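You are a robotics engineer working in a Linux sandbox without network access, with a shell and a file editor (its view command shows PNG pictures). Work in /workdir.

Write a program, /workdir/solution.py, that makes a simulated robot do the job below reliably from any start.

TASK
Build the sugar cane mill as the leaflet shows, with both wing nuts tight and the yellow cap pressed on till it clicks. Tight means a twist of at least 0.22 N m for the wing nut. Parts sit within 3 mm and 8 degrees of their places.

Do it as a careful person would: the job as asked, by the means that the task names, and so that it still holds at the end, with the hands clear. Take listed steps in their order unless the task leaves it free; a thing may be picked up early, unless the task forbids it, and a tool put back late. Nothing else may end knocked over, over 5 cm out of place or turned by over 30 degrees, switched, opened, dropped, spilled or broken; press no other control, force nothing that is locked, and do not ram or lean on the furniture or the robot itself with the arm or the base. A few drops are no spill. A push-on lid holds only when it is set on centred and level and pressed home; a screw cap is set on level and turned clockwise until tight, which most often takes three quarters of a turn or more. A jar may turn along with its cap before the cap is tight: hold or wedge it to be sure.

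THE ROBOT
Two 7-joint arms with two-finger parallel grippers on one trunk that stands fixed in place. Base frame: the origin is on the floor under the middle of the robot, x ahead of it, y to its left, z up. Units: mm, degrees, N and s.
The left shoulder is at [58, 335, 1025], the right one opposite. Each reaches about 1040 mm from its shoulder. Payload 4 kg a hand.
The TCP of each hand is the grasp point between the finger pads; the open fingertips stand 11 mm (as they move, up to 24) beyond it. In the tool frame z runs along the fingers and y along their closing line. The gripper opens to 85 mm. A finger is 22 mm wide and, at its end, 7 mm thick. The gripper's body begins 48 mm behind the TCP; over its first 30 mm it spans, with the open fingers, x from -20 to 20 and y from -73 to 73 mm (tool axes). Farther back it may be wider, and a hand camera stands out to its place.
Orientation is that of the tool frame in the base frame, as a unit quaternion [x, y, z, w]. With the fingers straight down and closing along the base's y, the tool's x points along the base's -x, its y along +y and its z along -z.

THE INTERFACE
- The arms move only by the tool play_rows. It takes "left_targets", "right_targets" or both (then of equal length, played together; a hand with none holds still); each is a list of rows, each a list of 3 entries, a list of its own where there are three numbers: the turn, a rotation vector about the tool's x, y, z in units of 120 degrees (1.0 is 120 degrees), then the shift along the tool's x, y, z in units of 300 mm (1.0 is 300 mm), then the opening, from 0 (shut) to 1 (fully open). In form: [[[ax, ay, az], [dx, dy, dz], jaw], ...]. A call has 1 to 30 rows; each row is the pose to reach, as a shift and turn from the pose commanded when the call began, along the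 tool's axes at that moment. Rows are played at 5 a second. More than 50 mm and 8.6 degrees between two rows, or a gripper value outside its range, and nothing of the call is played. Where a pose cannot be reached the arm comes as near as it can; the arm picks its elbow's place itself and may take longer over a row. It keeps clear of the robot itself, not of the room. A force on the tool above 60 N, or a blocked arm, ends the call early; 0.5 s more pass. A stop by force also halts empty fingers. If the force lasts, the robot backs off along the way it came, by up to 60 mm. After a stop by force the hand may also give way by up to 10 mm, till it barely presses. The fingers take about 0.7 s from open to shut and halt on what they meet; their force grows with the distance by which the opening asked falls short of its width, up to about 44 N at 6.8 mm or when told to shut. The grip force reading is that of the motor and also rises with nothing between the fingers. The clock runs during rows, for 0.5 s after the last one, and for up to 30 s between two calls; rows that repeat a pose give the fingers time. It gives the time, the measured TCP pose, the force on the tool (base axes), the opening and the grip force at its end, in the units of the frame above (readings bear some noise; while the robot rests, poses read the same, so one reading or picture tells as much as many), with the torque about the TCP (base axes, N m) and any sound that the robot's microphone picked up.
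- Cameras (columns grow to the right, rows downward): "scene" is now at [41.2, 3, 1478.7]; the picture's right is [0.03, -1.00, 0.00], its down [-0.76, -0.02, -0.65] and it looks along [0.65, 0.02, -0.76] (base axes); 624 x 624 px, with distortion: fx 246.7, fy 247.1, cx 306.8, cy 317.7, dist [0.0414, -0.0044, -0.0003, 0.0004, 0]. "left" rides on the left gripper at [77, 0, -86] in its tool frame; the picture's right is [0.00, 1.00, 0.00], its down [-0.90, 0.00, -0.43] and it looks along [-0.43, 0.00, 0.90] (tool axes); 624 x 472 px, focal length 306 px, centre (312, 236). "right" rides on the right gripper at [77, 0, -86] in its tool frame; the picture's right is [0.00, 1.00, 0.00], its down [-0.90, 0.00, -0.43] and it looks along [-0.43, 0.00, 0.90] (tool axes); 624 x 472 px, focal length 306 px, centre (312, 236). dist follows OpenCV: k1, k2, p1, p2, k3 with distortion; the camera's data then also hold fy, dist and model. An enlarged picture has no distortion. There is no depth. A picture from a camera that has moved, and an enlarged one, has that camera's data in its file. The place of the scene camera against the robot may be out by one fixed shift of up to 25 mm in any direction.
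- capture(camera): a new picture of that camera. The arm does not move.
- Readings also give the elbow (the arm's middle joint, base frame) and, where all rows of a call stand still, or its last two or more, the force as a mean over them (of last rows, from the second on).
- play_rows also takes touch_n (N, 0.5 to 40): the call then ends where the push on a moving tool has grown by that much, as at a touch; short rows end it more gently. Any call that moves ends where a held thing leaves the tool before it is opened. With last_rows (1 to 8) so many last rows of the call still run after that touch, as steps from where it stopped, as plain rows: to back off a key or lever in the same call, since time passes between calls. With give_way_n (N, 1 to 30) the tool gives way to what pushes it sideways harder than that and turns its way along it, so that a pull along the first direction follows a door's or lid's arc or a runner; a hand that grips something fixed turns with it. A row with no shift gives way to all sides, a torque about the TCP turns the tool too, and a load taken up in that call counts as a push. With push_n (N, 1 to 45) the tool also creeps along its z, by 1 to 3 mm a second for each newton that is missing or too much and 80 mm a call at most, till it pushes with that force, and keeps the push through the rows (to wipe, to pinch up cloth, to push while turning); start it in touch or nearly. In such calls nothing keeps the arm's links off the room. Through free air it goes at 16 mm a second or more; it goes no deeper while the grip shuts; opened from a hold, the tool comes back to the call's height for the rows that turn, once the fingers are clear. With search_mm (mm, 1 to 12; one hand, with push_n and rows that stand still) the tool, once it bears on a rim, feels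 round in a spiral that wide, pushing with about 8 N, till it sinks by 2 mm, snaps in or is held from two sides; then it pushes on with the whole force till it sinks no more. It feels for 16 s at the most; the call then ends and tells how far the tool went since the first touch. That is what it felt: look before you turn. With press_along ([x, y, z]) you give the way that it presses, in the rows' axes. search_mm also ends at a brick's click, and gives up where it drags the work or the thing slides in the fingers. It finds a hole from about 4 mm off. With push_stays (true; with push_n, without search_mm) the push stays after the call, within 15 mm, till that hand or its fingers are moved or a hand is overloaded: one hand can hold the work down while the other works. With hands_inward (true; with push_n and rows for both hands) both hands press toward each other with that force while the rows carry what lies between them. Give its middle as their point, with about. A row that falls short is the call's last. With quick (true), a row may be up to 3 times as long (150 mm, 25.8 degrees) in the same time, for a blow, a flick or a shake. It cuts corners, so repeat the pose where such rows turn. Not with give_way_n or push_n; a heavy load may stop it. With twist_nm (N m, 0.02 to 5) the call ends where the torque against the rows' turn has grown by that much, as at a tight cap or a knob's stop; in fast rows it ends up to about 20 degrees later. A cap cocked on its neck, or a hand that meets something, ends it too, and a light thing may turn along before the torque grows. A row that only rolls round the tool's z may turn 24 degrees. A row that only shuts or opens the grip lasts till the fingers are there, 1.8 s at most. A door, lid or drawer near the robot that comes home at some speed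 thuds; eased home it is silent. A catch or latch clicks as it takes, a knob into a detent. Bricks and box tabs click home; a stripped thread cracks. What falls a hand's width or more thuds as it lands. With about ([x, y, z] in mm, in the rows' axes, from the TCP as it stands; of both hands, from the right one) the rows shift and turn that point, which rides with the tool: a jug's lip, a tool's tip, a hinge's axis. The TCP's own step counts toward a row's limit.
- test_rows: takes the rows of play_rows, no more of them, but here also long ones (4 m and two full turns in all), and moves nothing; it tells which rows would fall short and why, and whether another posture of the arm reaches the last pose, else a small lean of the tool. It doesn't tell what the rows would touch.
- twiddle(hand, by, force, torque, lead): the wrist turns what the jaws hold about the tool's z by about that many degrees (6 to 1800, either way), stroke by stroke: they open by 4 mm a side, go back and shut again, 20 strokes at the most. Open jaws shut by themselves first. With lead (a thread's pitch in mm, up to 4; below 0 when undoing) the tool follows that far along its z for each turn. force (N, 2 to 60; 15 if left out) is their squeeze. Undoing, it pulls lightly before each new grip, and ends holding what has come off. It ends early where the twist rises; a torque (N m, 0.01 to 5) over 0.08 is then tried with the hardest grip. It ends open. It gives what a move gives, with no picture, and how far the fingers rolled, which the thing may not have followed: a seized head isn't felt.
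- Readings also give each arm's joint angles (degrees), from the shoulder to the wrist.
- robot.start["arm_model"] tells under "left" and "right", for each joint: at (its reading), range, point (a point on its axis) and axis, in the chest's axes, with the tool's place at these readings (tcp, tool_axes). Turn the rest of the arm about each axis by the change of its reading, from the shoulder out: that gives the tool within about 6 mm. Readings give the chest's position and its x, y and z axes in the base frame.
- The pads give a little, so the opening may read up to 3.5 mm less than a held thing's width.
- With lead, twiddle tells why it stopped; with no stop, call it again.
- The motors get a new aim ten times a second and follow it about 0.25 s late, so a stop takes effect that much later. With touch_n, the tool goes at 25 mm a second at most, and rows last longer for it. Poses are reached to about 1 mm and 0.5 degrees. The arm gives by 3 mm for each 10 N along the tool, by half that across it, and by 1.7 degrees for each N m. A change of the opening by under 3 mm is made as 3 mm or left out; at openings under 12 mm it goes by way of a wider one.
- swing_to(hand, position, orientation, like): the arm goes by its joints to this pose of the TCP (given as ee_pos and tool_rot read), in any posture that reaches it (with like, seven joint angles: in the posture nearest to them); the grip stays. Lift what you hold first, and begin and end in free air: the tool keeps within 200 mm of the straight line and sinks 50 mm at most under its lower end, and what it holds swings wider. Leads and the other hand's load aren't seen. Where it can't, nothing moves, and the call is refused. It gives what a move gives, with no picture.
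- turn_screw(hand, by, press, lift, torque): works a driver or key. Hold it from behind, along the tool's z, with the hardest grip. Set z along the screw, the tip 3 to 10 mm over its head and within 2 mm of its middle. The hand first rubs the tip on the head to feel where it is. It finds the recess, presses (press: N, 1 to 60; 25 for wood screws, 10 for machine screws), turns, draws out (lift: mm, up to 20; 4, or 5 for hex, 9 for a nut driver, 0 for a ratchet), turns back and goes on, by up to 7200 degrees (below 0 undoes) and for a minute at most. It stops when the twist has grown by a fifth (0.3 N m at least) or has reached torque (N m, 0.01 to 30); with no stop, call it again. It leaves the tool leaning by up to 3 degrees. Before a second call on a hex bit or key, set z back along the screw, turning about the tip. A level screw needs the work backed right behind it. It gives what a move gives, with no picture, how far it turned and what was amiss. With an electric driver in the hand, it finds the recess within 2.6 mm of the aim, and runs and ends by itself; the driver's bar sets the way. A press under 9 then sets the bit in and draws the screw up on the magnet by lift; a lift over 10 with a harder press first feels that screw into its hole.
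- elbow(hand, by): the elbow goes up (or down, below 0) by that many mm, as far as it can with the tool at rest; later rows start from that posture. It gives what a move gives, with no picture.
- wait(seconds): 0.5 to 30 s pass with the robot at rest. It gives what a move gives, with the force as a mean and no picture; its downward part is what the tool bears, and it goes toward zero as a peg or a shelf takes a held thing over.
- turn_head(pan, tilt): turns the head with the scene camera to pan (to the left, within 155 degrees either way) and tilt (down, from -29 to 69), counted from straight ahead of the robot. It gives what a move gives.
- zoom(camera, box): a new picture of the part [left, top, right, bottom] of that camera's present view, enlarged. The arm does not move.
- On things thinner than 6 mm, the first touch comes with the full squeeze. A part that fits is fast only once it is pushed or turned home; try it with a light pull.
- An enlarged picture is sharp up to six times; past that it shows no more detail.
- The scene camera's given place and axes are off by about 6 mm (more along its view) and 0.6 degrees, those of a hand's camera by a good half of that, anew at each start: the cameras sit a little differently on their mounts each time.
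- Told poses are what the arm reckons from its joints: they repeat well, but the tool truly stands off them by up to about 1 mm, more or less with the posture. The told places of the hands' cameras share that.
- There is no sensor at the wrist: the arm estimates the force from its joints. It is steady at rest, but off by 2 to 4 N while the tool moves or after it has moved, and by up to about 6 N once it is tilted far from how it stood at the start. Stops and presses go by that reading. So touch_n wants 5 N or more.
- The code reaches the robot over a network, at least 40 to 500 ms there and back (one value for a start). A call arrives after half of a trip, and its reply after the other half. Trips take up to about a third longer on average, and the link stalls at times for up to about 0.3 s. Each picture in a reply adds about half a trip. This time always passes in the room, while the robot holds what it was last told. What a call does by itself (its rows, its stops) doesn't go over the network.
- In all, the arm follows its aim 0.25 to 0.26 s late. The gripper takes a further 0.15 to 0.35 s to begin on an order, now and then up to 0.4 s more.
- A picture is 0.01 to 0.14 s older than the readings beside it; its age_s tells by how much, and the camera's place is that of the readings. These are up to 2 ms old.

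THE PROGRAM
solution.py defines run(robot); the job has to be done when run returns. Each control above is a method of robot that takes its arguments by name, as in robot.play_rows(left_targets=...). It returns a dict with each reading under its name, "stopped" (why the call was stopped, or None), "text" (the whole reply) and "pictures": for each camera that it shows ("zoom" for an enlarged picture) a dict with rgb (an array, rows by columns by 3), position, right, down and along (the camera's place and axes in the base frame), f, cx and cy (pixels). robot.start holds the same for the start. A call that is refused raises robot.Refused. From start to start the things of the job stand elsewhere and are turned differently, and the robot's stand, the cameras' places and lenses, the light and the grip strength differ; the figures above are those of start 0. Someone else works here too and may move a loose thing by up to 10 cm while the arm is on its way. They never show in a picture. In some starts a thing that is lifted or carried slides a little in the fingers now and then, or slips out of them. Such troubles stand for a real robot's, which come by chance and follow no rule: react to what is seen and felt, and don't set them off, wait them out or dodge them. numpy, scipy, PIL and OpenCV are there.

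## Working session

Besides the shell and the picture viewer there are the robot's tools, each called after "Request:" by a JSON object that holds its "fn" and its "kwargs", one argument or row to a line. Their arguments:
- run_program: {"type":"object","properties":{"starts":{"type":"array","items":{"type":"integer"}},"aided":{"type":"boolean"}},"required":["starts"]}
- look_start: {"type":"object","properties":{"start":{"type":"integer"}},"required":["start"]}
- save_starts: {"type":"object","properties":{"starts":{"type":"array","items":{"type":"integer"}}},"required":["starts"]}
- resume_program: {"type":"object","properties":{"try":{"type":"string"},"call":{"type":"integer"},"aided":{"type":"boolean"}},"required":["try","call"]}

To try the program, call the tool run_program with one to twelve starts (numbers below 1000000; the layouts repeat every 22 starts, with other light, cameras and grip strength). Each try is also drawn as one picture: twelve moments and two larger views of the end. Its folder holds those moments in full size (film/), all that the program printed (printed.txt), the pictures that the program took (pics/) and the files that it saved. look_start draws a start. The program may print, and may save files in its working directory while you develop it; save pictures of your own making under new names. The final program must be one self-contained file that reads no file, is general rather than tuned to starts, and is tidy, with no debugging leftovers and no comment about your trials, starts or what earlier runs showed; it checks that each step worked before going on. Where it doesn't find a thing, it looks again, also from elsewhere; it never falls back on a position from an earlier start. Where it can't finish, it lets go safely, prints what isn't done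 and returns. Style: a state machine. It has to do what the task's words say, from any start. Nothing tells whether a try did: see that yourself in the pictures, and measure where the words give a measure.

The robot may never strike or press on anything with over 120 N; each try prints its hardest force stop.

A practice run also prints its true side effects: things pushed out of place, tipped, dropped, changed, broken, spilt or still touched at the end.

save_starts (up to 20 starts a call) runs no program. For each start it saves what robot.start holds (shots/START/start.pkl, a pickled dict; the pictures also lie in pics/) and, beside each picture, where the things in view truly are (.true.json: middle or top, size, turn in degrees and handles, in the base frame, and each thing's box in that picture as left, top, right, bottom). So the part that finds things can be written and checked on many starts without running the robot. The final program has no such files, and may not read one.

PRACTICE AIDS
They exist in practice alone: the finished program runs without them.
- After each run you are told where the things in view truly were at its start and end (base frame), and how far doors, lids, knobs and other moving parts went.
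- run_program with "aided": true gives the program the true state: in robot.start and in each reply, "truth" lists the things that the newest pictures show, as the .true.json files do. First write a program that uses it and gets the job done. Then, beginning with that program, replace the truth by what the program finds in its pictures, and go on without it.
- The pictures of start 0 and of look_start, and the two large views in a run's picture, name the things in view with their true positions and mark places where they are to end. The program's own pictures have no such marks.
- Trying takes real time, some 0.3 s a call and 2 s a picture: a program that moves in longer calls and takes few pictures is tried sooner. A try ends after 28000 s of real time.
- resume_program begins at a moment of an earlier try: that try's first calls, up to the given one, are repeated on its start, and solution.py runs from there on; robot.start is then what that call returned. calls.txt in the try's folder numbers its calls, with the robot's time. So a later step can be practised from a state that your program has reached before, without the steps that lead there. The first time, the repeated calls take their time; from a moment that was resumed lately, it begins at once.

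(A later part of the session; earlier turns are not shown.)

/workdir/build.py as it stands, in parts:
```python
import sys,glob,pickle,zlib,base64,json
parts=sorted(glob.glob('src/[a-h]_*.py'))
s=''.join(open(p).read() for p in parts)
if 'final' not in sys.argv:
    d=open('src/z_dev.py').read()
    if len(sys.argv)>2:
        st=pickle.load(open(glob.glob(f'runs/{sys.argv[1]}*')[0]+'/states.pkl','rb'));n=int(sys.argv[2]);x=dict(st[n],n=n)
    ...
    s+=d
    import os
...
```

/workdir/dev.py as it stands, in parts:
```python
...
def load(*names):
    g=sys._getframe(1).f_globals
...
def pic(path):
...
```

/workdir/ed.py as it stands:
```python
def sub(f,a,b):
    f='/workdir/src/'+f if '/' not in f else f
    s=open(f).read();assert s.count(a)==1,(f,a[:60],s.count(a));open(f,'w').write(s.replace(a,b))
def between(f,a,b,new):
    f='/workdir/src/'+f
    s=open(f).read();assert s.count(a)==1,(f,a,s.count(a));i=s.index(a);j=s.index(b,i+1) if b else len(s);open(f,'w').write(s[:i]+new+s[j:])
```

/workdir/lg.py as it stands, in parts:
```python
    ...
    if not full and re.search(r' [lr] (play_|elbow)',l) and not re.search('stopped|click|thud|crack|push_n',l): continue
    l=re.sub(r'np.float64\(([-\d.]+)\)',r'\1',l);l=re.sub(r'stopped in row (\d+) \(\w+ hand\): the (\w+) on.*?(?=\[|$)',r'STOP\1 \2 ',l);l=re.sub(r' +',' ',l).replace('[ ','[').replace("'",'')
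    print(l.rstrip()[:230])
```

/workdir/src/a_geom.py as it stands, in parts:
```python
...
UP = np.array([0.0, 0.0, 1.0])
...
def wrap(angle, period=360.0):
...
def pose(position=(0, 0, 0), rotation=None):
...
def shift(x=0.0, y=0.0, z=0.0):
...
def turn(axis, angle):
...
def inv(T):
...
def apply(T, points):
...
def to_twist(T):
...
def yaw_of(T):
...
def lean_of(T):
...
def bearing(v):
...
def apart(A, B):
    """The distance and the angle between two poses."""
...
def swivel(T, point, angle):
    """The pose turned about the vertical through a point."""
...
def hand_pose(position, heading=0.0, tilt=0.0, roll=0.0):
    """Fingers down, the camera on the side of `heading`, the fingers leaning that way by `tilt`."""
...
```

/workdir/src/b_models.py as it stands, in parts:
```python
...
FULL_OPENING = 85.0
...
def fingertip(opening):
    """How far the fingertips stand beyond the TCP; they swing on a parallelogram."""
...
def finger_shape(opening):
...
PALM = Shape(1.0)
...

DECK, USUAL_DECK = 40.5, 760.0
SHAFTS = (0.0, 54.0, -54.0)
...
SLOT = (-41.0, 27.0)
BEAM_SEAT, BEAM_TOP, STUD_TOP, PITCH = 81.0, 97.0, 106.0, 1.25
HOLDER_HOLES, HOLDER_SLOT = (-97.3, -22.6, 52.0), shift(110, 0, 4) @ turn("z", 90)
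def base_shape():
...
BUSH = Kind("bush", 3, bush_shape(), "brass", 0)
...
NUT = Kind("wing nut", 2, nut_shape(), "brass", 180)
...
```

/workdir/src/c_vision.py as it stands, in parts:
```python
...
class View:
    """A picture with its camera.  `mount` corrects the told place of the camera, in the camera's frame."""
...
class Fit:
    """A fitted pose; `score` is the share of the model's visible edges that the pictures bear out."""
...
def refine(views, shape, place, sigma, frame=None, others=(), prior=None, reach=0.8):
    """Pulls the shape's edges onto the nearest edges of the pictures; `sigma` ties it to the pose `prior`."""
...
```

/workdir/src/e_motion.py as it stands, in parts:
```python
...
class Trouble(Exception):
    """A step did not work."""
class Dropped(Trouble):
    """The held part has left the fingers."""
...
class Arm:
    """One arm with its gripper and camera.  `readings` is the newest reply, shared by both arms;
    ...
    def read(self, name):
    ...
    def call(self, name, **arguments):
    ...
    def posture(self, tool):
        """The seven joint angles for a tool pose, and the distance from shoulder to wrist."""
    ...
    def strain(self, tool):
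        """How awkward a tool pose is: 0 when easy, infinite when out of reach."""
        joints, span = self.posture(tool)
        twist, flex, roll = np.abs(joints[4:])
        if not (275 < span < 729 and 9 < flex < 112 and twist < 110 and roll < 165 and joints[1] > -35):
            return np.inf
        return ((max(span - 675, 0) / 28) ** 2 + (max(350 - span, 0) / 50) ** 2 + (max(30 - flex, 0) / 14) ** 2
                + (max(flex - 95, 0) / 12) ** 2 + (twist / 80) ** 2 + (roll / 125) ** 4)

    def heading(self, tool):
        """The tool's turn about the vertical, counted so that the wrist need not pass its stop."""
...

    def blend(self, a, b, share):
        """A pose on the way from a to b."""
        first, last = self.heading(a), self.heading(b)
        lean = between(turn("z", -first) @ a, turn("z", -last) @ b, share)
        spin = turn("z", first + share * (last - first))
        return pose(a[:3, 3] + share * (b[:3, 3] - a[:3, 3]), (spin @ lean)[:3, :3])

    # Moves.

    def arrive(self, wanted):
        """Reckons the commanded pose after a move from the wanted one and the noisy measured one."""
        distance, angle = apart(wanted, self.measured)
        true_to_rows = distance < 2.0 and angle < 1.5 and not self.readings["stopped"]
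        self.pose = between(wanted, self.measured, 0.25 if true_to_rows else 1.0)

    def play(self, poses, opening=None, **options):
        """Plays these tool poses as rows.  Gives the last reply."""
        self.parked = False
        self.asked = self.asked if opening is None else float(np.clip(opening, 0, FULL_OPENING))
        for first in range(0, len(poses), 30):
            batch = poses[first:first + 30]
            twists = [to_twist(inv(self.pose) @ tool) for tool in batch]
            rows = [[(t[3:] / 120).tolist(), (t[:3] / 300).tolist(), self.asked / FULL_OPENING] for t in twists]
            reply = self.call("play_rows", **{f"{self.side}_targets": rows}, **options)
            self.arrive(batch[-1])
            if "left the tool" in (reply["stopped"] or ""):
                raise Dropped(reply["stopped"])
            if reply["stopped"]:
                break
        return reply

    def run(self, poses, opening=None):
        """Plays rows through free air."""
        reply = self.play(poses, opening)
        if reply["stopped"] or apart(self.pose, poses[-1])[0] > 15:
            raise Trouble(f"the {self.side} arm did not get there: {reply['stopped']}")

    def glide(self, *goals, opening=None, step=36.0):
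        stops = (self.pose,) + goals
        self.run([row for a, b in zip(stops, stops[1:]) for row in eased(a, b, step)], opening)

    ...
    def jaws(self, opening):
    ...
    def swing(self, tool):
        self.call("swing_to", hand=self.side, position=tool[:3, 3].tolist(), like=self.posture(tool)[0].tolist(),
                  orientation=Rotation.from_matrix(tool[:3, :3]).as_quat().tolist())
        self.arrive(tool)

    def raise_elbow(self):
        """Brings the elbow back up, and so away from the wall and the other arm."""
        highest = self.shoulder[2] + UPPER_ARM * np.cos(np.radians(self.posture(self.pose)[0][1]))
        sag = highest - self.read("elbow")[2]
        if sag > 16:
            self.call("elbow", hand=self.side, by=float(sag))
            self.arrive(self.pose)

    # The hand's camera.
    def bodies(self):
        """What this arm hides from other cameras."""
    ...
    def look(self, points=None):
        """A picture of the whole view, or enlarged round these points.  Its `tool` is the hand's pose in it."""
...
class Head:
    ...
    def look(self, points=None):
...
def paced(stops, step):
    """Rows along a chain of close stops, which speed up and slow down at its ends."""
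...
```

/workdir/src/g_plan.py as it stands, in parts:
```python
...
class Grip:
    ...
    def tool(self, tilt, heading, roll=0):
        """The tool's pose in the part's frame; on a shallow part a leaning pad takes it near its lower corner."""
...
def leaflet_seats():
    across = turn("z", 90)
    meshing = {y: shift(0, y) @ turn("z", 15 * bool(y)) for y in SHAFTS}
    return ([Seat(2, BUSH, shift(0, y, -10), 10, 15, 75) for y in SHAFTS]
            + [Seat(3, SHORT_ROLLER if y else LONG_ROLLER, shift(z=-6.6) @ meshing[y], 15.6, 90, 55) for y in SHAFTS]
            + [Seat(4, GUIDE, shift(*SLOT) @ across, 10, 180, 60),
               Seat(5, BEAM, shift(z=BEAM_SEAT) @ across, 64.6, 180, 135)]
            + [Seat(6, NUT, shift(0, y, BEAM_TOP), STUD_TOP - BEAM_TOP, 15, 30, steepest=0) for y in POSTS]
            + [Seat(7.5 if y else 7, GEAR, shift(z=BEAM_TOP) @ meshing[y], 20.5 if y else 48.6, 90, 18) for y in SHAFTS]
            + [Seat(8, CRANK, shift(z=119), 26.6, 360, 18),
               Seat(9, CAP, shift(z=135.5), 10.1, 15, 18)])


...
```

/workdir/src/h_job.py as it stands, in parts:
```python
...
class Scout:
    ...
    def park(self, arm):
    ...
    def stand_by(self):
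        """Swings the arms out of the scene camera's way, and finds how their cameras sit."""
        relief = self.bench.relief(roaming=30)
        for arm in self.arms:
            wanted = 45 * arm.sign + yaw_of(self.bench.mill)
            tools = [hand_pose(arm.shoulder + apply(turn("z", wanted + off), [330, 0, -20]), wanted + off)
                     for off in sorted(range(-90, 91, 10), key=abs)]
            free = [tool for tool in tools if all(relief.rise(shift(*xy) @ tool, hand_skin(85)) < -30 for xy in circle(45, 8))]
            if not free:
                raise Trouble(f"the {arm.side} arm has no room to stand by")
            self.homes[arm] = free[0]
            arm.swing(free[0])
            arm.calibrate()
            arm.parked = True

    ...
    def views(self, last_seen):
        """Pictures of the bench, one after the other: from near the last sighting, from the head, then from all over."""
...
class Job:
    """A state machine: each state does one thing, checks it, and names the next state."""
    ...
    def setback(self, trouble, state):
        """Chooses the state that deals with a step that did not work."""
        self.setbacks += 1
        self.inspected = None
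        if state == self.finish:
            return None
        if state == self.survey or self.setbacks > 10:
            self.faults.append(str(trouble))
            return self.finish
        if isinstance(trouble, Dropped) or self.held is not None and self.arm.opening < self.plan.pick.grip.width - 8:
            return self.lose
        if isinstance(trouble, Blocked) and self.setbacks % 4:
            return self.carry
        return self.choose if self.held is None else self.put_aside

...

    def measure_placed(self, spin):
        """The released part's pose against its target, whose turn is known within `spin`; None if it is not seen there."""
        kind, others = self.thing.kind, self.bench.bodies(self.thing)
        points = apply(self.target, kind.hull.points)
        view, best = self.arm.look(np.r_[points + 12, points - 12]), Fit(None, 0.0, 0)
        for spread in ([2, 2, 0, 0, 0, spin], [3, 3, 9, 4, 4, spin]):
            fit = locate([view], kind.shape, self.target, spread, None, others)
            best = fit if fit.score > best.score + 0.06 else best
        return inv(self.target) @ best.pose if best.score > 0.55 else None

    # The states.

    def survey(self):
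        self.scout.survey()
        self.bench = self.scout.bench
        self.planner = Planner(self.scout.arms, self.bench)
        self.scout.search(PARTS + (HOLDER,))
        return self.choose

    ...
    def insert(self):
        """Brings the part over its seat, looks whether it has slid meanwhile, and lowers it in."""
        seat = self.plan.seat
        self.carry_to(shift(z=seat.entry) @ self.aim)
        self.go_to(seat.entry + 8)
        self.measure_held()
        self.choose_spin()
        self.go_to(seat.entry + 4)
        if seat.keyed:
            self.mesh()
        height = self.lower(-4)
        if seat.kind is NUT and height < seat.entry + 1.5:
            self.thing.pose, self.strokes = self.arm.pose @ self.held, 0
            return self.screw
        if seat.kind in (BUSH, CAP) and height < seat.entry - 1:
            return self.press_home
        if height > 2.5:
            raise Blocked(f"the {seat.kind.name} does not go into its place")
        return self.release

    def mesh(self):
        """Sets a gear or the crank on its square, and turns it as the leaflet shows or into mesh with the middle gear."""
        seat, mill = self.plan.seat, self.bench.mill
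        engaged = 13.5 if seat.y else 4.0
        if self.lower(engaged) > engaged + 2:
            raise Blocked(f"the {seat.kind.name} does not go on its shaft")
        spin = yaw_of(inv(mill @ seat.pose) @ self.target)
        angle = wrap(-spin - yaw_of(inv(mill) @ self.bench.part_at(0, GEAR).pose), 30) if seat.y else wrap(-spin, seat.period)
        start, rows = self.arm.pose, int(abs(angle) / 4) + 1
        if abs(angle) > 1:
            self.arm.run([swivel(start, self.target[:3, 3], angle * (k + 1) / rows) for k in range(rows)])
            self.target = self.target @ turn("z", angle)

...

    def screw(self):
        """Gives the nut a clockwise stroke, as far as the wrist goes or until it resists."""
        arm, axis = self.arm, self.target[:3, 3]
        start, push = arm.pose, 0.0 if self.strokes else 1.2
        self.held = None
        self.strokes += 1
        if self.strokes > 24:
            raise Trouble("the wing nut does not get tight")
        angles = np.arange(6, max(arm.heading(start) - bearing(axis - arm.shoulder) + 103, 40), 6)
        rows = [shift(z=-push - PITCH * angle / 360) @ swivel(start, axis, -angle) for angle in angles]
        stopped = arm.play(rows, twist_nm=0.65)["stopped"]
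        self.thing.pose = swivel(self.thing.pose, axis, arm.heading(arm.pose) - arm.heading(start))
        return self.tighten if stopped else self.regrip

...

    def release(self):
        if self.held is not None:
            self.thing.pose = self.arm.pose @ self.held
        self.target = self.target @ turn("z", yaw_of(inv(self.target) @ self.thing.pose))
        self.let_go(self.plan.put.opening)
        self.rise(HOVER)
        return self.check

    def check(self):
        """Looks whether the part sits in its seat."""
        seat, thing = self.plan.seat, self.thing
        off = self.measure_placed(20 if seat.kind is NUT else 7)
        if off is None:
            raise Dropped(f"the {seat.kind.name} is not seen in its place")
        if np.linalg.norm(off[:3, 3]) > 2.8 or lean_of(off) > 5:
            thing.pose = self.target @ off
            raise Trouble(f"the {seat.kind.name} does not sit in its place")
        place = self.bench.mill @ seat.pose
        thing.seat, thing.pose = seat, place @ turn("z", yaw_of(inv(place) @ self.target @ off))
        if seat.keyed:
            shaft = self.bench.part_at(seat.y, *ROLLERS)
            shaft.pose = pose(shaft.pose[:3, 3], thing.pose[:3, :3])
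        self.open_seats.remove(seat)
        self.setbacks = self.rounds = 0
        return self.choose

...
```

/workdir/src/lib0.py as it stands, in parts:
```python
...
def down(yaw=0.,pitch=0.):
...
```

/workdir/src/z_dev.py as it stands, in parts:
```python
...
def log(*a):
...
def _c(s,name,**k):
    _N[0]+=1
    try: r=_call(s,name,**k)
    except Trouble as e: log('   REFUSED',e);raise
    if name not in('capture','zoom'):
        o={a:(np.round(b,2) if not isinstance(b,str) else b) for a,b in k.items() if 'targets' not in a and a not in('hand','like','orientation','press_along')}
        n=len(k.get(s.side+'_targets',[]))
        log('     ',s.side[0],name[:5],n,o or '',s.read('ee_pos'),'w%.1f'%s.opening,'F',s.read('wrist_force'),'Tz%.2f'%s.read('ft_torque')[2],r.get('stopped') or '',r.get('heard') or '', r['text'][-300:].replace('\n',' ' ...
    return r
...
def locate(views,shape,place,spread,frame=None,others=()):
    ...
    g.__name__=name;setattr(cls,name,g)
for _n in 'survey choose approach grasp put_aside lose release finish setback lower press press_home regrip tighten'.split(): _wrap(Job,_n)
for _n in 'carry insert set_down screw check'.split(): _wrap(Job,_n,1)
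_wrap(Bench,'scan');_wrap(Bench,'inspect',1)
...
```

```bash
cd /workdir && python lg.py 013 309 480 all | cut -c1-170 | awk '($1<330 || $1>358)' | grep -v "SCREW\|REGRIP" | awk '!($1>372 && $1<420 && !/RAMP|HELD/)' | awk '($1<432 || $1>466)'
```

```text
 309 522.9 plan wing nut [497.4 86.8 729.8] lean0 right w 18 tilt 0 roll 0 open 34 cost0.0 seat [0. -116. 97.] cpu0.7
 310 524.4 r play_ 1 [640.4 -18. 922.9] w52.2 F [0.2 -0.8 -1. ] Tz-0.11
 311 527.8 r play_ 14 [497.6 87. 800.7] w57.7 F [-0.1 -0.5 2. ] Tz0.09
 312 527.8 fit wing nut 0.84 610 [0. 0. -0. 0. -0. -0.]
 312 527.8 fit wing nut 0.84 609 [0.5 0.4 -0. 0. -0. 0.2]
 312 527.8 plan wing nut [500.2 85. 729.8] lean0 right w 18 tilt 0 roll 0 open 34 cost-2.0 seat [0. -116. 97.] cpu0.5
 312 527.8 GRASP wing nut
 313 531.8 r play_ 1 [500.4 85.8 800.8] w34.0 F [-1.1 -0.3 1.4] Tz0.08
 314 534.5 r play_ 11 {touch_n: 8.0} [499.7 85.1 745.9] w33.7 F [-0.6 -1.1 0.2] Tz0.24
 315 535.9 r play_ 1 [500.4 85.4 746. ] w18.1 F [-1.2 -0.4 0.8] Tz0.17
 316 539.5 r play_ 15 [618.9 -150.1 907.9] w18.1 F [0.4 -1.6 0.1] Tz0.13
 317 539.5 fit wing nut 0.83 525 [1.6 -0. -1.1 -0.5 0.5 3.1]
 318 539.5 fit site 0.63 204 [-0.7 0.9 0. 0. 0. 0. ]
 318 539.5 INSERT wing nut
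 319 542.1 r play_ 4 [637.8 -127.3 906.8] w18.1 F [-0.1 -0.3 0.3] Tz0.17
 320 542.9 r play_ 1 [638.2 -128.6 899.1] w18.1 F [0.4 0.7 0.7] Tz0.16
 321 542.9 fit wing nut 0.81 525 [0.1 0. -0.1 0.1 0.1 -0. ]
 322 544.3 r play_ 1 [638.4 -127.2 896. ] w18.1 F [0.8 -0.1 1.2] Tz-0.04
 323 545.9 r play_ 5 {touch_n: 9.0} [638.9 -126.7 889.6] w18.1 F [0.5 -0.2 1.3] Tz0.22 STOP5 force
 323 545.9 -> 7.47
 324 549.6 r play_ 16 {twist_nm: 0.65} [640.3 -124.7 889. ] w18.1 F [0.4 2.5 3. ] Tz0.27 yaw15.1
 325 551.4 r play_ 1 [640.3 -124.7 888.9] w53.6 F [-0.3 -1.8 0.9] Tz0.25
 326 557.5 r play_ 27 [639.2 -130.8 883.6] w54.0 F [0.5 -1. 0.8] Tz0.04
 327 558.9 r play_ 1 [642.1 -128.3 884.2] w18.1 F [5.8 2.4 -0.8] Tz0.04
 328 565.6 r play_ 30 {twist_nm: 0.65} [638.8 -124.1 883.8] w18.1 F [8.9 3.5 -0.7] Tz0.26 yaw125.9
 329 566.9 r play_ 4 {twist_nm: 0.65} [639.6 -123.4 883.6] w18.1 F [13.3 6.7 -0.5] Tz0.12 yaw-53.7
 359 678.2 r play_ 1 [640. -123.2 885.3] w54.0 F [-0.2 -1.4 1.1] Tz-0.02
 360 683.5 r play_ 24 [633.9 -130.1 884.5] w54.0 F [0.3 -0.7 -1.4] Tz0.13
 361 684.9 r play_ 1 [640.7 -128.6 885.2] w18.1 F [12.8 3.1 -0.3] Tz0.02
 362 691.5 r play_ 30 {twist_nm: 0.65} [640. -123.7 884.8] w18.1 F [16.8 5.3 2.3] Tz0.05 yaw97.5
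 363 693.2 r play_ 1 [640.1 -123.6 884.9] w54.0 F [0.9 -0.9 2.2] Tz-0.02
 364 698.6 r play_ 24 [631.9 -131.6 884.3] w54.0 F [-0.2 -0.9 1.7] Tz0.04
 365 700.2 r play_ 1 [641. -129.8 885.6] w18.1 F [16.9 3.4 0.6] Tz-0.04
 366 707.6 r play_ 30 {twist_nm: 0.65} [638.9 -119.4 885.3] w18.1 F [21.1 8.9 0.4] Tz0.22 yaw97.9
 367 709.3 r play_ 1 [638.2 -119.4 885.4] w54.0 F [0. -0.7 0. ] Tz0.10
 368 714.7 r play_ 24 [630.1 -134.6 883.3] w54.0 F [0.1 -0.7 0.2] Tz0.17
 369 716.3 r play_ 1 [641.3 -132.4 884.5] w18.1 F [22.2 4.1 1.4] Tz0.03
 370 722.8 r play_ 30 {twist_nm: 0.65} [639. -118.9 884.5] w18.1 F [23.6 8.4 0.4] Tz0.29 yaw98.5
 371 725.0 r play_ 1 [639.1 -118.9 884.5] w54.0 F [-0.8 -0.7 0.5] Tz0.08
 372 730.4 r play_ 24 [628.4 -132.3 883.7] w54.0 F [-0.5 -0.6 -1. ] Tz0.15
 376 738.7 HELD TORQUE 0.15
 381 743.8 RAMP 48.8 0.14 18.1
 382 744.8 RAMP 45.6 0.2 18.1
 383 745.8 RAMP 42.9 0.3 18.1
 384 746.8 RAMP 39.7 0.18 18.1
 385 747.7 RAMP 36.9 0.16 18.1
 386 748.7 RAMP 33.7 0.27 18.1
 387 749.6 RAMP 30.6 0.24 18.1
 388 750.6 RAMP 27.7 0.0 18.1
 390 751.6 RAMP 24.5 0.21 18.1
 391 752.6 RAMP 21.6 0.19 18.1
 392 753.6 RAMP 18.5 0.16 17.8
 393 754.6 RAMP 15.6 0.16 17.8
 394 755.6 RAMP 12.7 0.11 17.0
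 395 756.5 RAMP 9.5 0.08 17.0
 396 757.5 RAMP 6.9 0.36 16.6
 397 758.4 RAMP 4.5 0.43 17.0
 399 759.5 RAMP 1.4 0.57 17.0
 400 760.5 RAMP -1.5 0.58 17.0
 401 761.4 RAMP -4.2 0.72 17.0
 402 762.4 RAMP -7.5 0.71 17.8
 403 763.3 RAMP -10.4 0.8 17.8
 404 764.3 RAMP -13.6 0.7 18.5
 405 765.3 RAMP -16.2 0.66 18.9
 406 766.2 RAMP -19.5 0.67 19.2
 408 767.3 RAMP -22.4 0.41 19.6
 409 768.2 RAMP -25.7 0.39 20.4
 410 769.2 RAMP -28.5 0.58 20.7
 411 770.2 RAMP -31.8 0.48 21.1
 412 771.1 RAMP -34.7 0.48 21.1
 413 772.1 RAMP -37.9 0.5 21.5
 414 773.1 RAMP -40.9 0.3 21.8
 415 774.0 RAMP -44.2 0.33 21.8
 417 775.1 RAMP -47.2 0.26 22.6
 418 776.0 RAMP -50.2 0.37 22.6
 419 777.0 RAMP -53.4 0.35 22.6
 420 778.7 r play_ 2 [634.8 -106.8 886. ] w0.0 F [0.8 -0.1 0.1] Tz0.10 stopped in row 2 (right hand): the held thing left the tool; the commanded pose is now the measured
 420 778.7 setback stopped in row 2 (right hand): the held thing left the tool; the commanded pose is now the measured one
 420 778.7 LOSE
 421 780.0 r play_ 1 [634.4 -106.2 885.8] w33.7 F [-0.1 2.5 0.8] Tz0.13
 422 781.2 r play_ 2 [634.6 -107.8 902.4] w34.0 F [1. 0. 1.7] Tz-0.12
 423 784.6 r play_ 14 [576. -107.2 920.9] w85.1 F [0.8 -0.3 -0.2] Tz0.07
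 424 784.6 missing [wing nut] cpu1.9
 425 787.3 r play_ 1 [576.1 -107.1 920.8] w85.1 F [0.8 -0.6 -0.2] Tz0.08
 426 789.5 r play_ 8 [477.1 -107.1 982.7] w85.1 F [0.1 -0.7 0. ] Tz0.12
 427 789.5 missing [wing nut] cpu1.9
 428 792.3 r play_ 1 [477.3 -107.1 982.7] w85.1 F [0. -0.8 0. ] Tz0.13
 429 795.4 r play_ 13 [379.5 -412. 1005.6] w85.1 F [-0.7 -0.3 -0.3] Tz0.09
 431 795.4 missing [wing nut] cpu1.9
 431 795.4 missing [wing nut] cpu1.4
 467 869.3 missing [wing nut] cpu1.8
 468 871.9 r play_ 1 [353. -13. 982.5] w85.1 F [-0.4 -0.2 0.5] Tz0.25
 469 875.8 r play_ 15 [512.9 -392.4 983.3] w85.1 F [-0.3 0.7 0.2] Tz0.14
 470 875.8 missing [wing nut] cpu1.7
 471 878.5 r play_ 1 [512.9 -392.2 983.4] w85.1 F [-0.4 0.7 0.4] Tz0.14
 472 882.5 r play_ 20 [640.6 34.6 958.6] w85.1 F [1.1 -2.3 -1.1] Tz0.21
 472 882.5 setback the right arm did not get there: None
 472 882.5 FINISH
 473 883.3 r play_ 1 [640.6 34.5 958.8] w85.1 F [0.9 -2.5 -1.3] Tz0.23
 474 886.3 r play_ 18 [462.6 -264.4 988.9] w85.1 F [1. -0.6 -0.4] Tz0.03 stopped in row 13 (right hand): the arm was blocked (upper arm on something outside); the command
 474 886.3 setback the right arm did not get there: stopped in row 13 (right hand): the arm was blocked (upper arm on something outside); the commanded pose is now the me
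```

View /workdir/runs/013_start3/film.png

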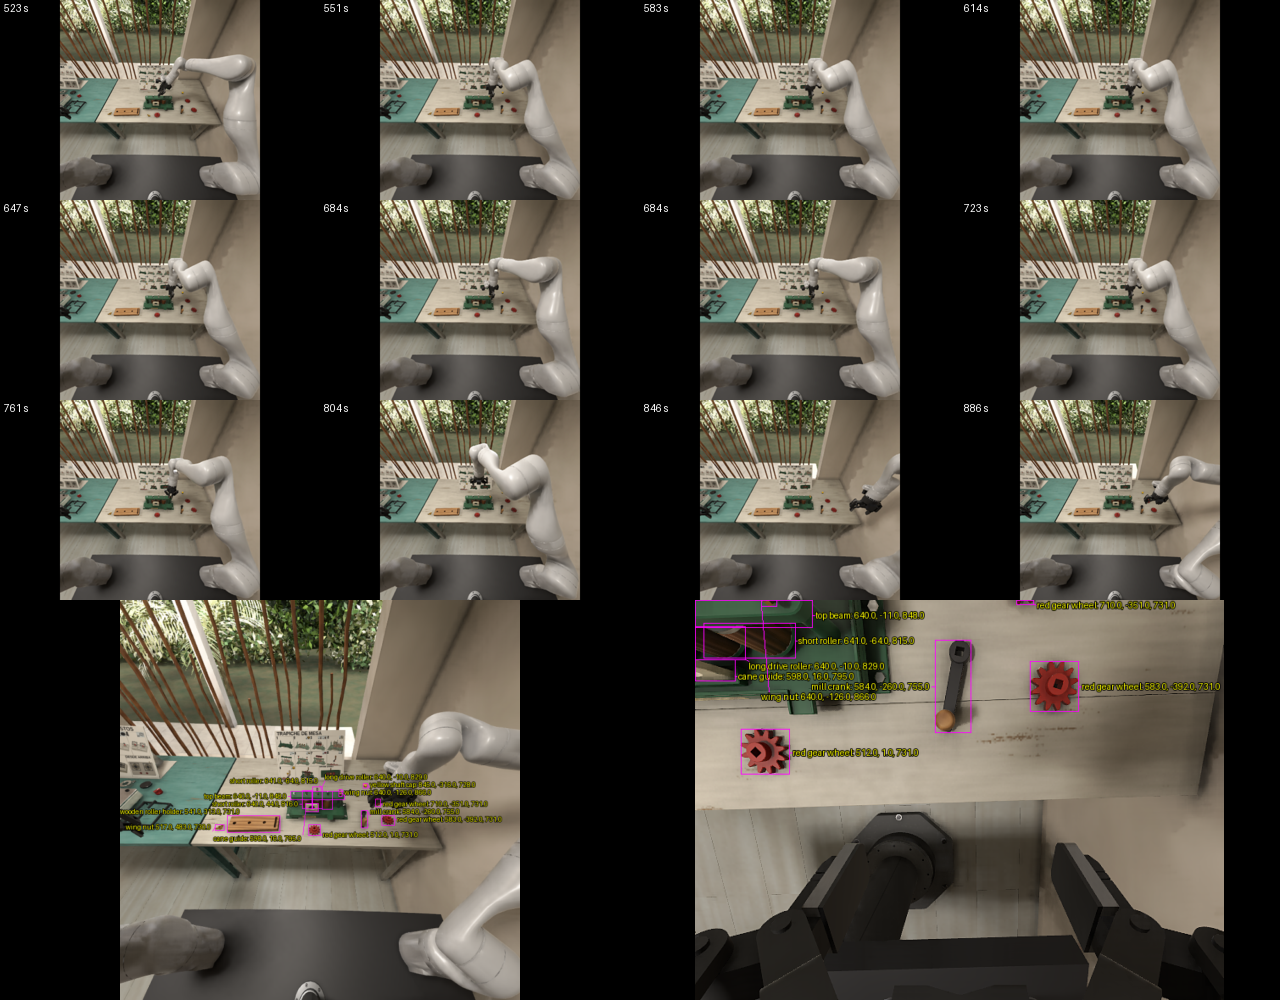

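```bash
cd /workdir && python lg.py 013 431 470 all | cut -c1-110 | grep -v missing | grep -v "play_ 1 "; grep -n "elbow" runs/013_start3/calls.txt | wc -l
```

```text
 433 803.7 r play_ 17 [650.5 -11.4 1006.1] w85.1 F [-0.3 -0.5 2.1] Tz0.14
 436 810.8 r play_ 17 [379.7 -412.7 1004.3] w85.1 F [3.5 0.8 0.3] Tz0.05
 438 814.7 l play_ 13 [561.1 367.3 1006.2] w85.1 F [-0.5 0. 1.4] Tz0.30
 441 820.6 l play_ 15 [504.9 -12.9 1027.2] w85.1 F [-1.2 0.1 1. ] Tz0.19
 444 827.4 l play_ 20 [291.1 565.1 1004. ] w85.1 F [0.1 -0.7 0.4] Tz0.13
 446 830.7 r play_ 10 [561.4 -392.6 1005.9] w85.1 F [-0.5 -0.7 -0.8] Tz0.19
 449 835.9 r play_ 10 [380.1 -411.1 1004.6] w85.1 F [0.9 -1.1 1. ] Tz0.13
 451 840.9 l play_ 18 [751.3 288.1 1007.1] w84.7 F [-2. -0.9 1.1] Tz0.37
 454 846.5 l play_ 18 [290.2 564.3 1004.2] w85.1 F [-0.5 -0.1 0.5] Tz0.03
 456 850.8 r play_ 15 [751. -312.1 1005.9] w85.1 F [-1. -0.2 -0.2] Tz0.12
 459 856.6 r play_ 13 [602.2 -12.7 983.2] w85.1 F [-0.1 -1.6 -0.6] Tz0.25
 460 858.3 r elbow 0 {by: 23.89} [602.4 -12.7 983.7] w85.1 F [-0.6 0.1 -1. ] Tz-0.01
 463 864.2 r play_ 13 [495.6 267.7 951.4] w85.1 F [-0.8 -2.5 -0.2] Tz0.20
 466 869.3 r play_ 13 [352.8 -13.2 982.5] w85.1 F [-0.3 -0.3 0.5] Tz0.27
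 469 875.8 r play_ 15 [512.9 -392.4 983.3] w85.1 F [-0.3 0.7 0.2] Tz0.14
3
```

```bash
cd /workdir && python - <<'E'
from ed import *
sub('z_dev.py',"'yaw%.1f'%s.heading(s.pose) if 'twist_nm' in k or name=='wait' else '')","'yaw%.1f'%s.heading(s.measured) if 'twist_nm' in k or name=='wait' else '','| J',s.read('joint angles').round().astype(int),'nom',s.posture(s.measured)[0].round().astype(int),'E',s.read('elbow').round().astype(int))")
s=open('lg.py').read()
s=s.replace("    l=re.sub(r'np.float64","    if 'J' not in sys.argv: l=l.split('| J')[0]\n    l=re.sub(r'np.float64");open('lg.py','w').write(s)
E
cat > e2.py <<'E'

def choose(self):
    sc=self.scout
    Arm.look=lambda s,p=None:True
    sc.halves=lambda:[]
    sc.park(sc.arms[1])
    v=sc.views(None)
    for k in range(14): log('VIEW',k);next(v)
    return self.finish
Job.choose=choose
E
EXP=e2.py python build.py 009 309
```

```text
2107 lines
```

Request:
{"fn": "resume_program", "kwargs": {
  "try": "009_start3",
  "call": 309
}}

```text
start 3: the program ran to its end; ended at 599 s after 34 calls; force stops 0; side effects: none; picture: runs/014_start3/film.png
truly, at the start (base frame, mm): brass bush middle [765.0, 327.0, 729.0], turned -133.0 degrees; short roller middle [690.0, 267.0, 782.0], turned 160.0 degrees; red gear wheel middle [512.0, 1.0, 731.0], turned 38.0 degrees; brass bush middle [483.0, -248.0, 729.0], turned -123.0 degrees; long drive roller middle [659.0, 451.0, 796.0], turned 27.0 degrees; red gear wheel middle [710.0, -351.0, 731.0], turned -12.0 degrees; brass bush middle [511.0, -134.0, 729.0], turned 68.0 degrees; short roller middle [689.0, 358.0, 782.0], turned -61.0 degrees; red gear wheel middle [583.0, -392.0, 731.0], turned -17.0 degrees; cane guide middle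 [546.0, 203.0, 759.0], turned 3.0 degrees; top beam middle [777.0, 10.0, 728.0], turned -107.0 degrees; mill crank middle [584.0, -260.0, 755.0], turned 167.0 degrees; wing nut middle [501.0, 85.0, 730.0], turned -116.0 degrees; wing nut middle [517.0, 483.0, 730.0], turned -50.0 degrees; yellow shaft cap middle [845.0, -316.0, 728.0], turned 22.0 degrees
truly, at the end (base frame, mm): short roller middle [641.0, -64.0, 815.0], turned 104.0 degrees; red gear wheel middle [512.0, 1.0, 731.0], turned 38.0 degrees; long drive roller middle [640.0, -10.0, 829.0], turned 1.0 degrees; red gear wheel middle [710.0, -351.0, 731.0], turned -12.0 degrees; short roller middle [640.0, 44.0, 816.0], turned -74.0 degrees; red gear wheel middle [583.0, -392.0, 731.0], turned -17.0 degrees; cane guide middle [598.0, 16.0, 795.0], turned -90.0 degrees; top beam middle [640.0, -11.0, 848.0], turned -90.0 degrees; mill crank middle [584.0, -260.0, 755.0], turned 167.0 degrees; wing nut middle [501.0, 85.0, 730.0], turned -116.0 degrees; wing nut middle [517.0, 483.0, 730.0], turned -50.0 degrees; yellow shaft cap middle [845.0, -316.0, 728.0], turned 22.0 degrees; wooden roller holder middle [541.0, 313.0, 731.0], turned -87.0 degrees
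setback 341 choose the right arm did not get there: None
setback 343 finish the right arm did not get there: stopped in row 13 (right hand): the arm was blocked (upper arm on something outside); the commanded pose is now the measured one
Not done: step 6, the wing nut is not mounted.
Not done: step 6, the wing nut is not mounted.
Not done: step 7, the gear is not mounted.
Not done: step 7, the gear is not mounted.
Not done: step 7, the gear is not mounted.
Not done: step 8, the crank is not mounted.
Not done: step 9, the cap is not mounted.
Not done: the right arm did not get there: None.
end: calls 343 time 598.7 real 38 cpu 1
```

```bash
cd /workdir && python lg.py 014 309 480 all J | grep -v "play_ 1 " | sed 's/w[0-9.]* F.*| J/J/' | cut -c1-170
```

```text
 311 528.5 r play_ 21 [379.3 -410.6 1005.6] J [-3 6 13 109 -2 66 2] nom [-15 6 0 108 0 66 0] E [102 -338 1443]
 311 528.5 VIEW 0
 313 533.2 r play_ 17 [650.4 -11.5 1004.3] J [34 40 2 59 11 65 -36] nom [33 40 0 59 12 65 -37] E [289 -183 1346]
 313 533.2 VIEW 1
 315 538.0 r play_ 17 [380.8 -412.6 1003.7] J [-5 6 11 109 -2 66 2] nom [-15 6 0 108 0 65 1] E [104 -339 1443]
 317 542.0 l play_ 13 [560.9 367.3 1006.4] J [-1 15 6 100 -5 45 10] nom [-5 15 0 100 -2 45 7] E [172 337 1430]
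 317 542.0 VIEW 2
 319 546.3 l play_ 15 [505. -12.4 1027.5] J [37 36 0 59 0 85 -38] nom [38 36 0 59 0 85 -38] E [261 183 1364]
 319 546.3 VIEW 3
 321 551.7 l play_ 20 [290.7 565. 1004.1] J [-15 6 34 109 -4 66 5] nom [-46 6 0 108 0 66 0] E [104 348 1443]
 323 555.0 r play_ 10 [560.8 -391.9 1006.2] J [-4 16 6 99 -7 46 14] nom [-9 16 0 99 -4 45 11] E [174 -344 1430]
 323 555.0 VIEW 4
 325 558.4 r play_ 10 [379.6 -411.5 1004.8] J [-5 6 11 109 -1 66 2] nom [-14 6 0 108 0 66 0] E [103 -339 1443]
 327 563.3 l play_ 18 [751. 287.6 1006.6] J [10 41 13 58 -9 62 1] nom [4 41 0 57 2 62 -5] E [334 288 1341]
 327 563.3 VIEW 5
 329 568.3 l play_ 18 [290.9 565.2 1004.1] J [-14 6 36 109 -4 66 5] nom [-46 6 0 108 0 66 0] E [105 348 1443]
 331 572.6 r play_ 15 [750.8 -312.3 1005.9] J [4 41 6 58 -5 62 1] nom [2 41 0 58 1 61 -2] E [334 -314 1344]
 331 572.6 VIEW 6
 333 576.6 r play_ 13 [602.1 -12.9 982.4] J [50 32 18 85 12 42 -44] nom [39 31 0 84 27 44 -56] E [206 -163 1383]
 333 576.6 VIEW 7
 335 580.5 r play_ 13 [495.6 266.5 951. ] J [70 43 15 76 21 30 -47] nom [62 42 0 76 39 33 -60] E [163 -62 1332]
 335 580.5 VIEW 8
 337 584.5 r play_ 13 [352.1 -12.6 982.7] J [96 14 36 114 27 43 -79] nom [66 12 0 114 38 48 -91] E [56 -227 1433]
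 337 584.5 VIEW 9
 339 589.2 r play_ 15 [511.7 -392.8 982.7] J [105 -16 108 122 28 25 -15] nom [-12 7 0 120 -16 23 25] E [102 -433 1431]
 339 589.2 VIEW 10
 341 594.1 r play_ 20 [641.3 36.5 958.8] J [175 -64 93 90 99 71 -68] nom [36 34 0 88 22 22 -31] E [437 -349 1212]
 341 594.1 setback the right arm did not get there: None
 341 594.1 FINISH
 343 598.7 r play_ 18 [460.5 -251.6 992. ] J [137 -54 71 110 62 89 -7
 343 598.7 setback the right arm did not get there: stopped in row 13 (right hand): the arm was blocked (upper arm on something outside); the commanded pose is now the me
```

```bash
cd /workdir && cat > q2.py <<'E'
from dev import *
load('a_geom','b_models','c_vision')
import itertools
st=pickle.load(open('runs/009_start3/states.pkl','rb'))[309]
fits=[f for f in pickle.load(open('runs/009_start3/fits.pkl','rb')) if f[1]=='base' and f[0]<110]
pics={}
for f in sorted(glob.glob('runs/009_start3/pics/*left.png')):
    v=View(pic(f),st['mounts'][0])
    for q in fits:
        if np.allclose(v.pose,q[2],atol=1e-3): v.blockers=[(finger_shape(30),q[3]),(PALM,q[3]),(BUSH.shape,q[3]@shift(z=35)@turn('x',180))];pics[f]=(v,q[4])
print(len(pics))
for bs,stt in itertools.product((79.5,80,80.5,81),(104,105,106)):
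    BEAM_SEAT,STUD_TOP=bs,stt;sh=base_shape()
    r=[refine([v],sh,p,np.full(6,2.0)) for v,p in pics.values()]
    print(bs,stt,np.round(np.mean([f.score for f in r]),4),np.mean([to_twist(inv(st['mill'])@f.pose) for f in r],0))
E
python q2.py
```

```text
10
79.5 104 0.6471 [-0.52  0.59  0.31 -0.13 -0.62 -0.12]
79.5 105 0.6499 [-0.52  0.59  0.28 -0.14 -0.61 -0.12]
79.5 106 0.6466 [-0.52  0.62  0.24 -0.16 -0.56 -0.11]
80 104 0.6458 [-0.52  0.6   0.24 -0.16 -0.57 -0.12]
80 105 0.6496 [-0.52  0.6   0.26 -0.16 -0.58 -0.12]
80 106 0.6489 [-0.53  0.61  0.18 -0.16 -0.56 -0.12]
80.5 104 0.6458 [-0.51  0.63  0.23 -0.19 -0.55 -0.1 ]
80.5 105 0.649 [-0.51  0.62  0.24 -0.18 -0.56 -0.11]
80.5 106 0.6499 [-0.52  0.63  0.18 -0.18 -0.54 -0.11]
81 104 0.6432 [-0.5   0.66  0.18 -0.2  -0.5  -0.1 ]
81 105 0.6453 [-0.5   0.64  0.2  -0.18 -0.52 -0.11]
81 106 0.6474 [-0.5   0.65  0.18 -0.19 -0.51 -0.1 ]
```

```bash
cd /workdir && python - <<'E'
from ed import *
sub('b_models.py','DECK, USUAL_DECK = 40.5, 760.0','DECK, USUAL_DECK = 40.0, 760.0')
sub('b_models.py','81.0, 97.0, 106.0, 1.25','80.0, 96.0, 105.0, 1.25')
sub('g_plan.py','across, 64.6, 180, 135','across, 65.6, 180, 135')
sub('g_plan.py','20.5 if y else 48.6','21.4 if y else 49.6')
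sub('g_plan.py','shift(z=119), 26.6','shift(z=118), 27.6')
sub('g_plan.py','shift(z=135.5), 10.1','shift(z=134.5), 11.1')
between('e_motion.py','    def arrive(','    def glide(','''    def play(self, poses, opening=None, **options):
        """Plays these tool poses as rows.  Gives the last reply."""
        self.parked = False
        self.asked = self.asked if opening is None else float(np.clip(opening, 0, FULL_OPENING))
        for first in range(0, len(poses), 30):
            batch = poses[first:first + 30]
            twists = [to_twist(inv(self.pose) @ tool) for tool in batch]
            rows = [[(t[3:] / 120).tolist(), (t[:3] / 300).tolist(), self.asked / FULL_OPENING] for t in twists]
            reply = self.call("play_rows", **{f"{self.side}_targets": rows}, **options)
            self.pose = self.measured if reply["stopped"] else batch[-1]
            if "left the tool" in (reply["stopped"] or ""):
                raise Dropped(reply["stopped"])
            if reply["stopped"]:
                break
        return reply

    def run(self, poses, opening=None):
        """Plays rows through free air, where the measured pose is a noisy check on the commanded one."""
        reply = self.play(poses, opening)
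        distance, angle = apart(self.pose, self.measured)
        self.pose = between(self.pose, self.measured, 0.25 if distance < 2.0 and angle < 1.5 else 1.0)
        if reply["stopped"] or distance > 15:
            raise Trouble(f"the {self.side} arm did not get there: {reply['stopped']}")

''')
sub('e_motion.py',"        self.arrive(tool)\n","        self.pose = self.measured\n")
sub('e_motion.py',"            self.arrive(self.pose)\n","            self.pose = self.measured\n")
sub('e_motion.py',"roll < 165 and joints[1] > -35):","roll < 165 and joints[1] > 10):")
sub('e_motion.py',"+ (max(flex - 95, 0) / 12) ** 2 + (twist / 80) ** 2 + (roll / 125) ** 4)","+ (max(flex - 95, 0) / 12) ** 2 + (max(20 - joints[1], 0) / 7) ** 2 + (twist / 80) ** 2 + (roll / 125) ** 4)")
between('e_motion.py','    def blend(','    # Moves.','''    def blend(self, a, b, share):
        """A pose on the way from a to b, which leads round the shoulder and never nearer to it."""
        def polar(tool):
            x, y, z = tool[:3, 3] - self.shoulder
            return np.array([np.hypot(x, y), bearing((x, y)), z, self.heading(tool)])

        first, last = polar(a), polar(b)
        radius, pan, z, heading = first + share * (last - first)
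        lean = between(turn("z", -first[3]) @ a, turn("z", -last[3]) @ b, share)
        return pose(self.shoulder + apply(turn("z", pan), [radius, 0, z]), (turn("z", heading) @ lean)[:3, :3])

''')
sub('h_job.py',"[330, 0, -20]","[400, 0, -20]")
sub('h_job.py',"            self.arm.run([swivel(start, self.target[:3, 3], angle","            self.arm.play([swivel(start, self.target[:3, 3], angle")
sub('h_job.py',"self.thing.pose, self.strokes = self.arm.pose @ self.held, 0\n","self.thing.pose, self.held, self.idle_twists = self.arm.pose @ self.held, None, []\n")
between('h_job.py','    def screw(self):','    def release(self):','''    def turn_nut(self, angles, sink=0.0, **options):
        """Turns the gripped nut clockwise by these angles, following its thread down."""
        arm, axis, start = self.arm, self.target[:3, 3], self.arm.pose
        reply = arm.play([shift(z=-sink - PITCH * angle / 360) @ swivel(start, axis, -angle) for angle in angles], **options)
        self.thing.pose = arm.pose @ inv(start) @ self.thing.pose
        return reply

    def screw(self):
        """Gives the nut a stroke, as far as the wrist goes or until it resists."""
        arm = self.arm
        room = arm.heading(arm.pose) - bearing(self.target[:3, 3] - arm.shoulder) + 103
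        resists = room > 6 and self.turn_nut(np.arange(6, room, 6), 0.0 if self.idle_twists else 1.2, twist_nm=0.5)["stopped"]
        return self.tighten if resists and self.idle_twists else self.regrip

    def regrip(self):
        """Lets go, looks whether the nut sits on its stud, swings back and takes it again between its wings."""
        arm, axis = self.arm, self.target[:3, 3]
        arm.jaws(54)
        self.idle_twists.append(arm.read("ft_torque")[2])
        if len(self.idle_twists) > 22:
            raise Trouble("the wing nut does not get tight")
        on_stud = pose([*axis[:2], max(self.thing.pose[2, 3], axis[2])]) @ turn("z", yaw_of(self.thing.pose))
        off = self.measure_placed(on_stud, 45)
        if off is None or np.hypot(*off[:2, 3]) > 3 or lean_of(off) > 8:
            raise Dropped("the wing nut is not on its stud")
        wound = bearing(axis - arm.shoulder) + 60
        start = arm.pose
        goal = hand_pose(axis + (fingertip(18) + 3.5) * UP, wound + wrap(yaw_of(on_stud @ off) - wound, 180))
        arm.run(paced([arm.blend(start, goal, share) for share in np.linspace(0, 1, 9)], 48))
        arm.jaws(0)
        self.thing.pose = on_stud @ turn("z", yaw_of(off))
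        if abs(arm.opening - 18) > 2:
            raise Trouble("the fingers did not get hold of the wing nut")
        return self.screw

    def tighten(self):
        """Turns on in small steps, and reads the twist at rest, where it is more exact than in a stroke."""
        twists = []
        for _ in range(9):
            self.turn_nut([1.5, 3.0])
            twists.append(self.arm.read("ft_torque")[2] - np.mean(self.idle_twists))
            log('twist', np.round(twists, 2).tolist())
            if len(twists) > 1 and min(twists[-2:]) > 0.42:
                return self.release
            if len(twists) > 4 and max(twists[-2:]) < 0.2:
                break
        return self.screw

''')
between('h_job.py','    def measure_placed(','    # The states.','''    def measure_placed(self, place, spin):
        """The released part's pose against that place, whose turn is known within `spin`; None if it is not seen there."""
        kind, others = self.thing.kind, self.bench.bodies(self.thing)
        points = apply(place, kind.hull.points)
        view, best = self.arm.look(np.r_[points + 12, points - 12]), Fit(None, 0.0, 0)
        for spread in ([2, 2, 0, 0, 0, spin], [3, 3, 9, 4, 4, spin]):
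            fit = locate([view], kind.shape, place, spread, None, others)
            best = fit if fit.score > best.score + 0.06 else best
        return inv(place) @ best.pose if best.score > 0.55 else None

''')
sub('h_job.py',"self.measure_placed(20 if seat.kind is NUT else 7)","self.measure_placed(self.target, 35 if seat.kind is NUT else 7)")
sub('h_job.py','''        if isinstance(trouble, Dropped) or''','''        if state in (self.screw, self.tighten) or state == self.regrip and not isinstance(trouble, Dropped):
            return self.regrip
        if isinstance(trouble, Dropped) or''')
sub('z_dev.py',"press_home regrip tighten'","press_home tighten'")
sub('z_dev.py',"set_down screw check'","set_down screw regrip check'")
E
python build.py 009 309; python p1.py 0 1 2 3 4 5 6 7 8 9 > o1.txt 2>&1 & python p1.py 10 11 12 13 14 15 16 17 18 19 > o2.txt 2>&1; wait; cat o1.txt o2.txt | cut -c1-330
```

```text
2117 lines
0 [690.  40.] bus:r10 bus:l20 bus:r20 rol:l10 rol:l10 rol:l20 gui:l0 bea:r-30r12(10) nut:l0 [l10,18 (1)->[-120.   50.]] nut:r0 gea:l20 gea:r10 gea:r30 cra:l10(8) cap:r20 9
1 [640.  40.] bus:r0 bus:r10 bus:l10 rol:l0 rol:l20 rol:l10 gui:l0 bea:l0 nut:l0 [l10,18 (1)->[-120.    0.]] nut:r0 gea:r10 gea:r10 gea:r10 cra:r10 cap:r20 9
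2 [640.  39.] bus:l0 bus:l10 bus:r10 rol:l60(7) rol:l20 rol:r20 gui:l0 bea:l0r6 nut:l0 [l10,18 (1)->[-120.    0.]] nut:r0 gea:r10 gea:r10 gea:r10 cra:r10 cap:r10 9
3 [640. -12.] bus:r0 bus:r0 bus:l10 rol:l0 rol:l10 rol:l10 gui:l0 bea:r30 nut:l0 nut:r0 gea:r10 gea:r0 gea:r10 cra:r-10 cap:r20 8
4 [640.  40.] bus:r0 bus:l10 bus:l20 rol:l0 rol:l0 rol:l10 gui:l0 bea:l0 nut:l0 [l10,18 (1)->[-120.   50.]] nut:r0 gea:r10 gea:r10 gea:r20 cra:r10 cap:r10 10
5 [640.  90.] bus:l10 bus:l10 bus:l10 rol:l60(9) rol:l10 rol:l10 gui:l0 bea:l0 nut:l0 nut:l0 gea:l20 gea:r10 gea:r20 [r20,22 (4)->[-120.    7.]] cra:l0 cap:l10 9
6 [ 639. -262.] bus:r0 bus:r0 bus:r20 rol:r0 rol:r10 rol:r10 gui:r0 bea:r-10 nut:r0 [r20,18 (1)->[ 40. 250.]] nut:r0 gea:r0 gea:r0 gea:r20 [r10,22 (5)->[120. -93.]] cra:r10 FAIL-cap?p0 8
7 [640. -60.] bus:r0 bus:l10 bus:r10 rol:l10 rol:r20 rol:l30 gui:r10 bea:r0r-6 nut:l0 [l10,18 (0)->[-120.    0.]] nut:r0 gea:r0 gea:r0 gea:r10 cra:r0 cap:r10 9
8 [640.  40.] bus:r0 bus:r10 bus:r20 rol:l0 rol:l0 rol:l10 gui:l0 bea:l0r6 nut:l0 [l20,18 (2)->[-120.    0.]] nut:r0 gea:r10 gea:r10 gea:l10 cra:r20 cap:r10 8
9 [640. -10.] bus:r0 bus:r0 bus:l20 rol:l0 rol:l10 rol:l10 gui:l0 bea:r10 nut:l0 nut:r0 gea:l10 gea:r10 gea:l20 cra:r20 cap:r20 8
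10 [642. -59.] bus:r0 bus:r0 bus:l20 rol:l-60(7) rol:l10 rol:l20 gui:r10 bea:r10 nut:l0 [l-10,18 (1)->[-120.   50.]] nut:r0 gea:r0 gea:r0 gea:r20 cra:r0 cap:r0 8
11 [640. -60.] bus:r0 bus:r0 bus:l10 rol:l10 rol:l10 rol:l20 gui:l0 bea:r0r-6 nut:r0 [l20,18 (1)->[ 80. 250.]] nut:l0 gea:r0 gea:r0 gea:r10 cra:r0 cap:r0 8
12 [640.  40.] bus:l0 bus:r10 bus:l20 rol:l0 rol:l10 rol:l10 gui:l0 bea:l0 nut:l0 [l0,18 (3)->[-120.    0.]] nut:r0 gea:r10 gea:r10 gea:r10 cra:r-10 cap:r10 9
13 [640.  40.] bus:r10 bus:l10 bus:l20 rol:l0 rol:l0 rol:l10 gui:l0 bea:l0 [l10,18 (2)->[120. 200.]] nut:l0 [l20,18 (2)->[-120.    0.]] nut:r0 gea:r10 gea:r10 gea:l20 cra:r-10 cap:r10 10
14 [640. -10.] bus:r0 bus:r0 bus:l10 rol:l0 rol:l10 rol:l20 gui:l0 bea:l30r-6(6) nut:l0 [l20,18 (1)->[-120.    0.]] nut:r0 gea:r10 gea:r0 gea:r20 cra:l10 cap:r10 9
15 [640. -59.] bus:l0 bus:r0 bus:r10 rol:l10 rol:l10 rol:l20 gui:l0 bea:r0 [l30,40 (7)->[ 80. 250.]] nut:l0 [l20,18 (1)->[-120.    0.]] nut:r0 gea:r0 gea:r0 gea:r0 cra:r10(4) cap:r0 10
16 [565. 480.] bus:l0 bus:l0 bus:l0 rol:l0 rol:l0 FAIL-long roller?p0 gui:l0 bea:l-10r6 nut:l0 nut:l0 gea:l10 gea:l10 gea:l30 cra:l-10 cap:l-45(5) 6
17 [640.  40.] bus:r0 bus:l0 bus:r10 rol:l0 rol:l0 rol:l10 gui:l0 bea:l0r6 nut:l0 [l10,18 (1)->[-120.    0.]] nut:r0 gea:r10 gea:r10 gea:r-20 cra:l0 cap:r10 9
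18 [640.  90.] bus:l0 bus:l10 bus:l10 rol:l0 rol:l10 rol:l10 gui:l0 bea:l0r6 nut:r0 [l0,4 (8)->[ 90. 150.]] nut:l0 gea:l10 gea:r10 gea:r20 cra:l0 cap:r20 8
19 [640.  90.] bus:l0 bus:r10 bus:r20 rol:l0 rol:l0 rol:l10 gui:l0 bea:l-10 nut:l0 [l10,18 (1)->[-120.    0.]] nut:r0 gea:r10 gea:r10 gea:l10 cra:l10 cap:r20 8
```

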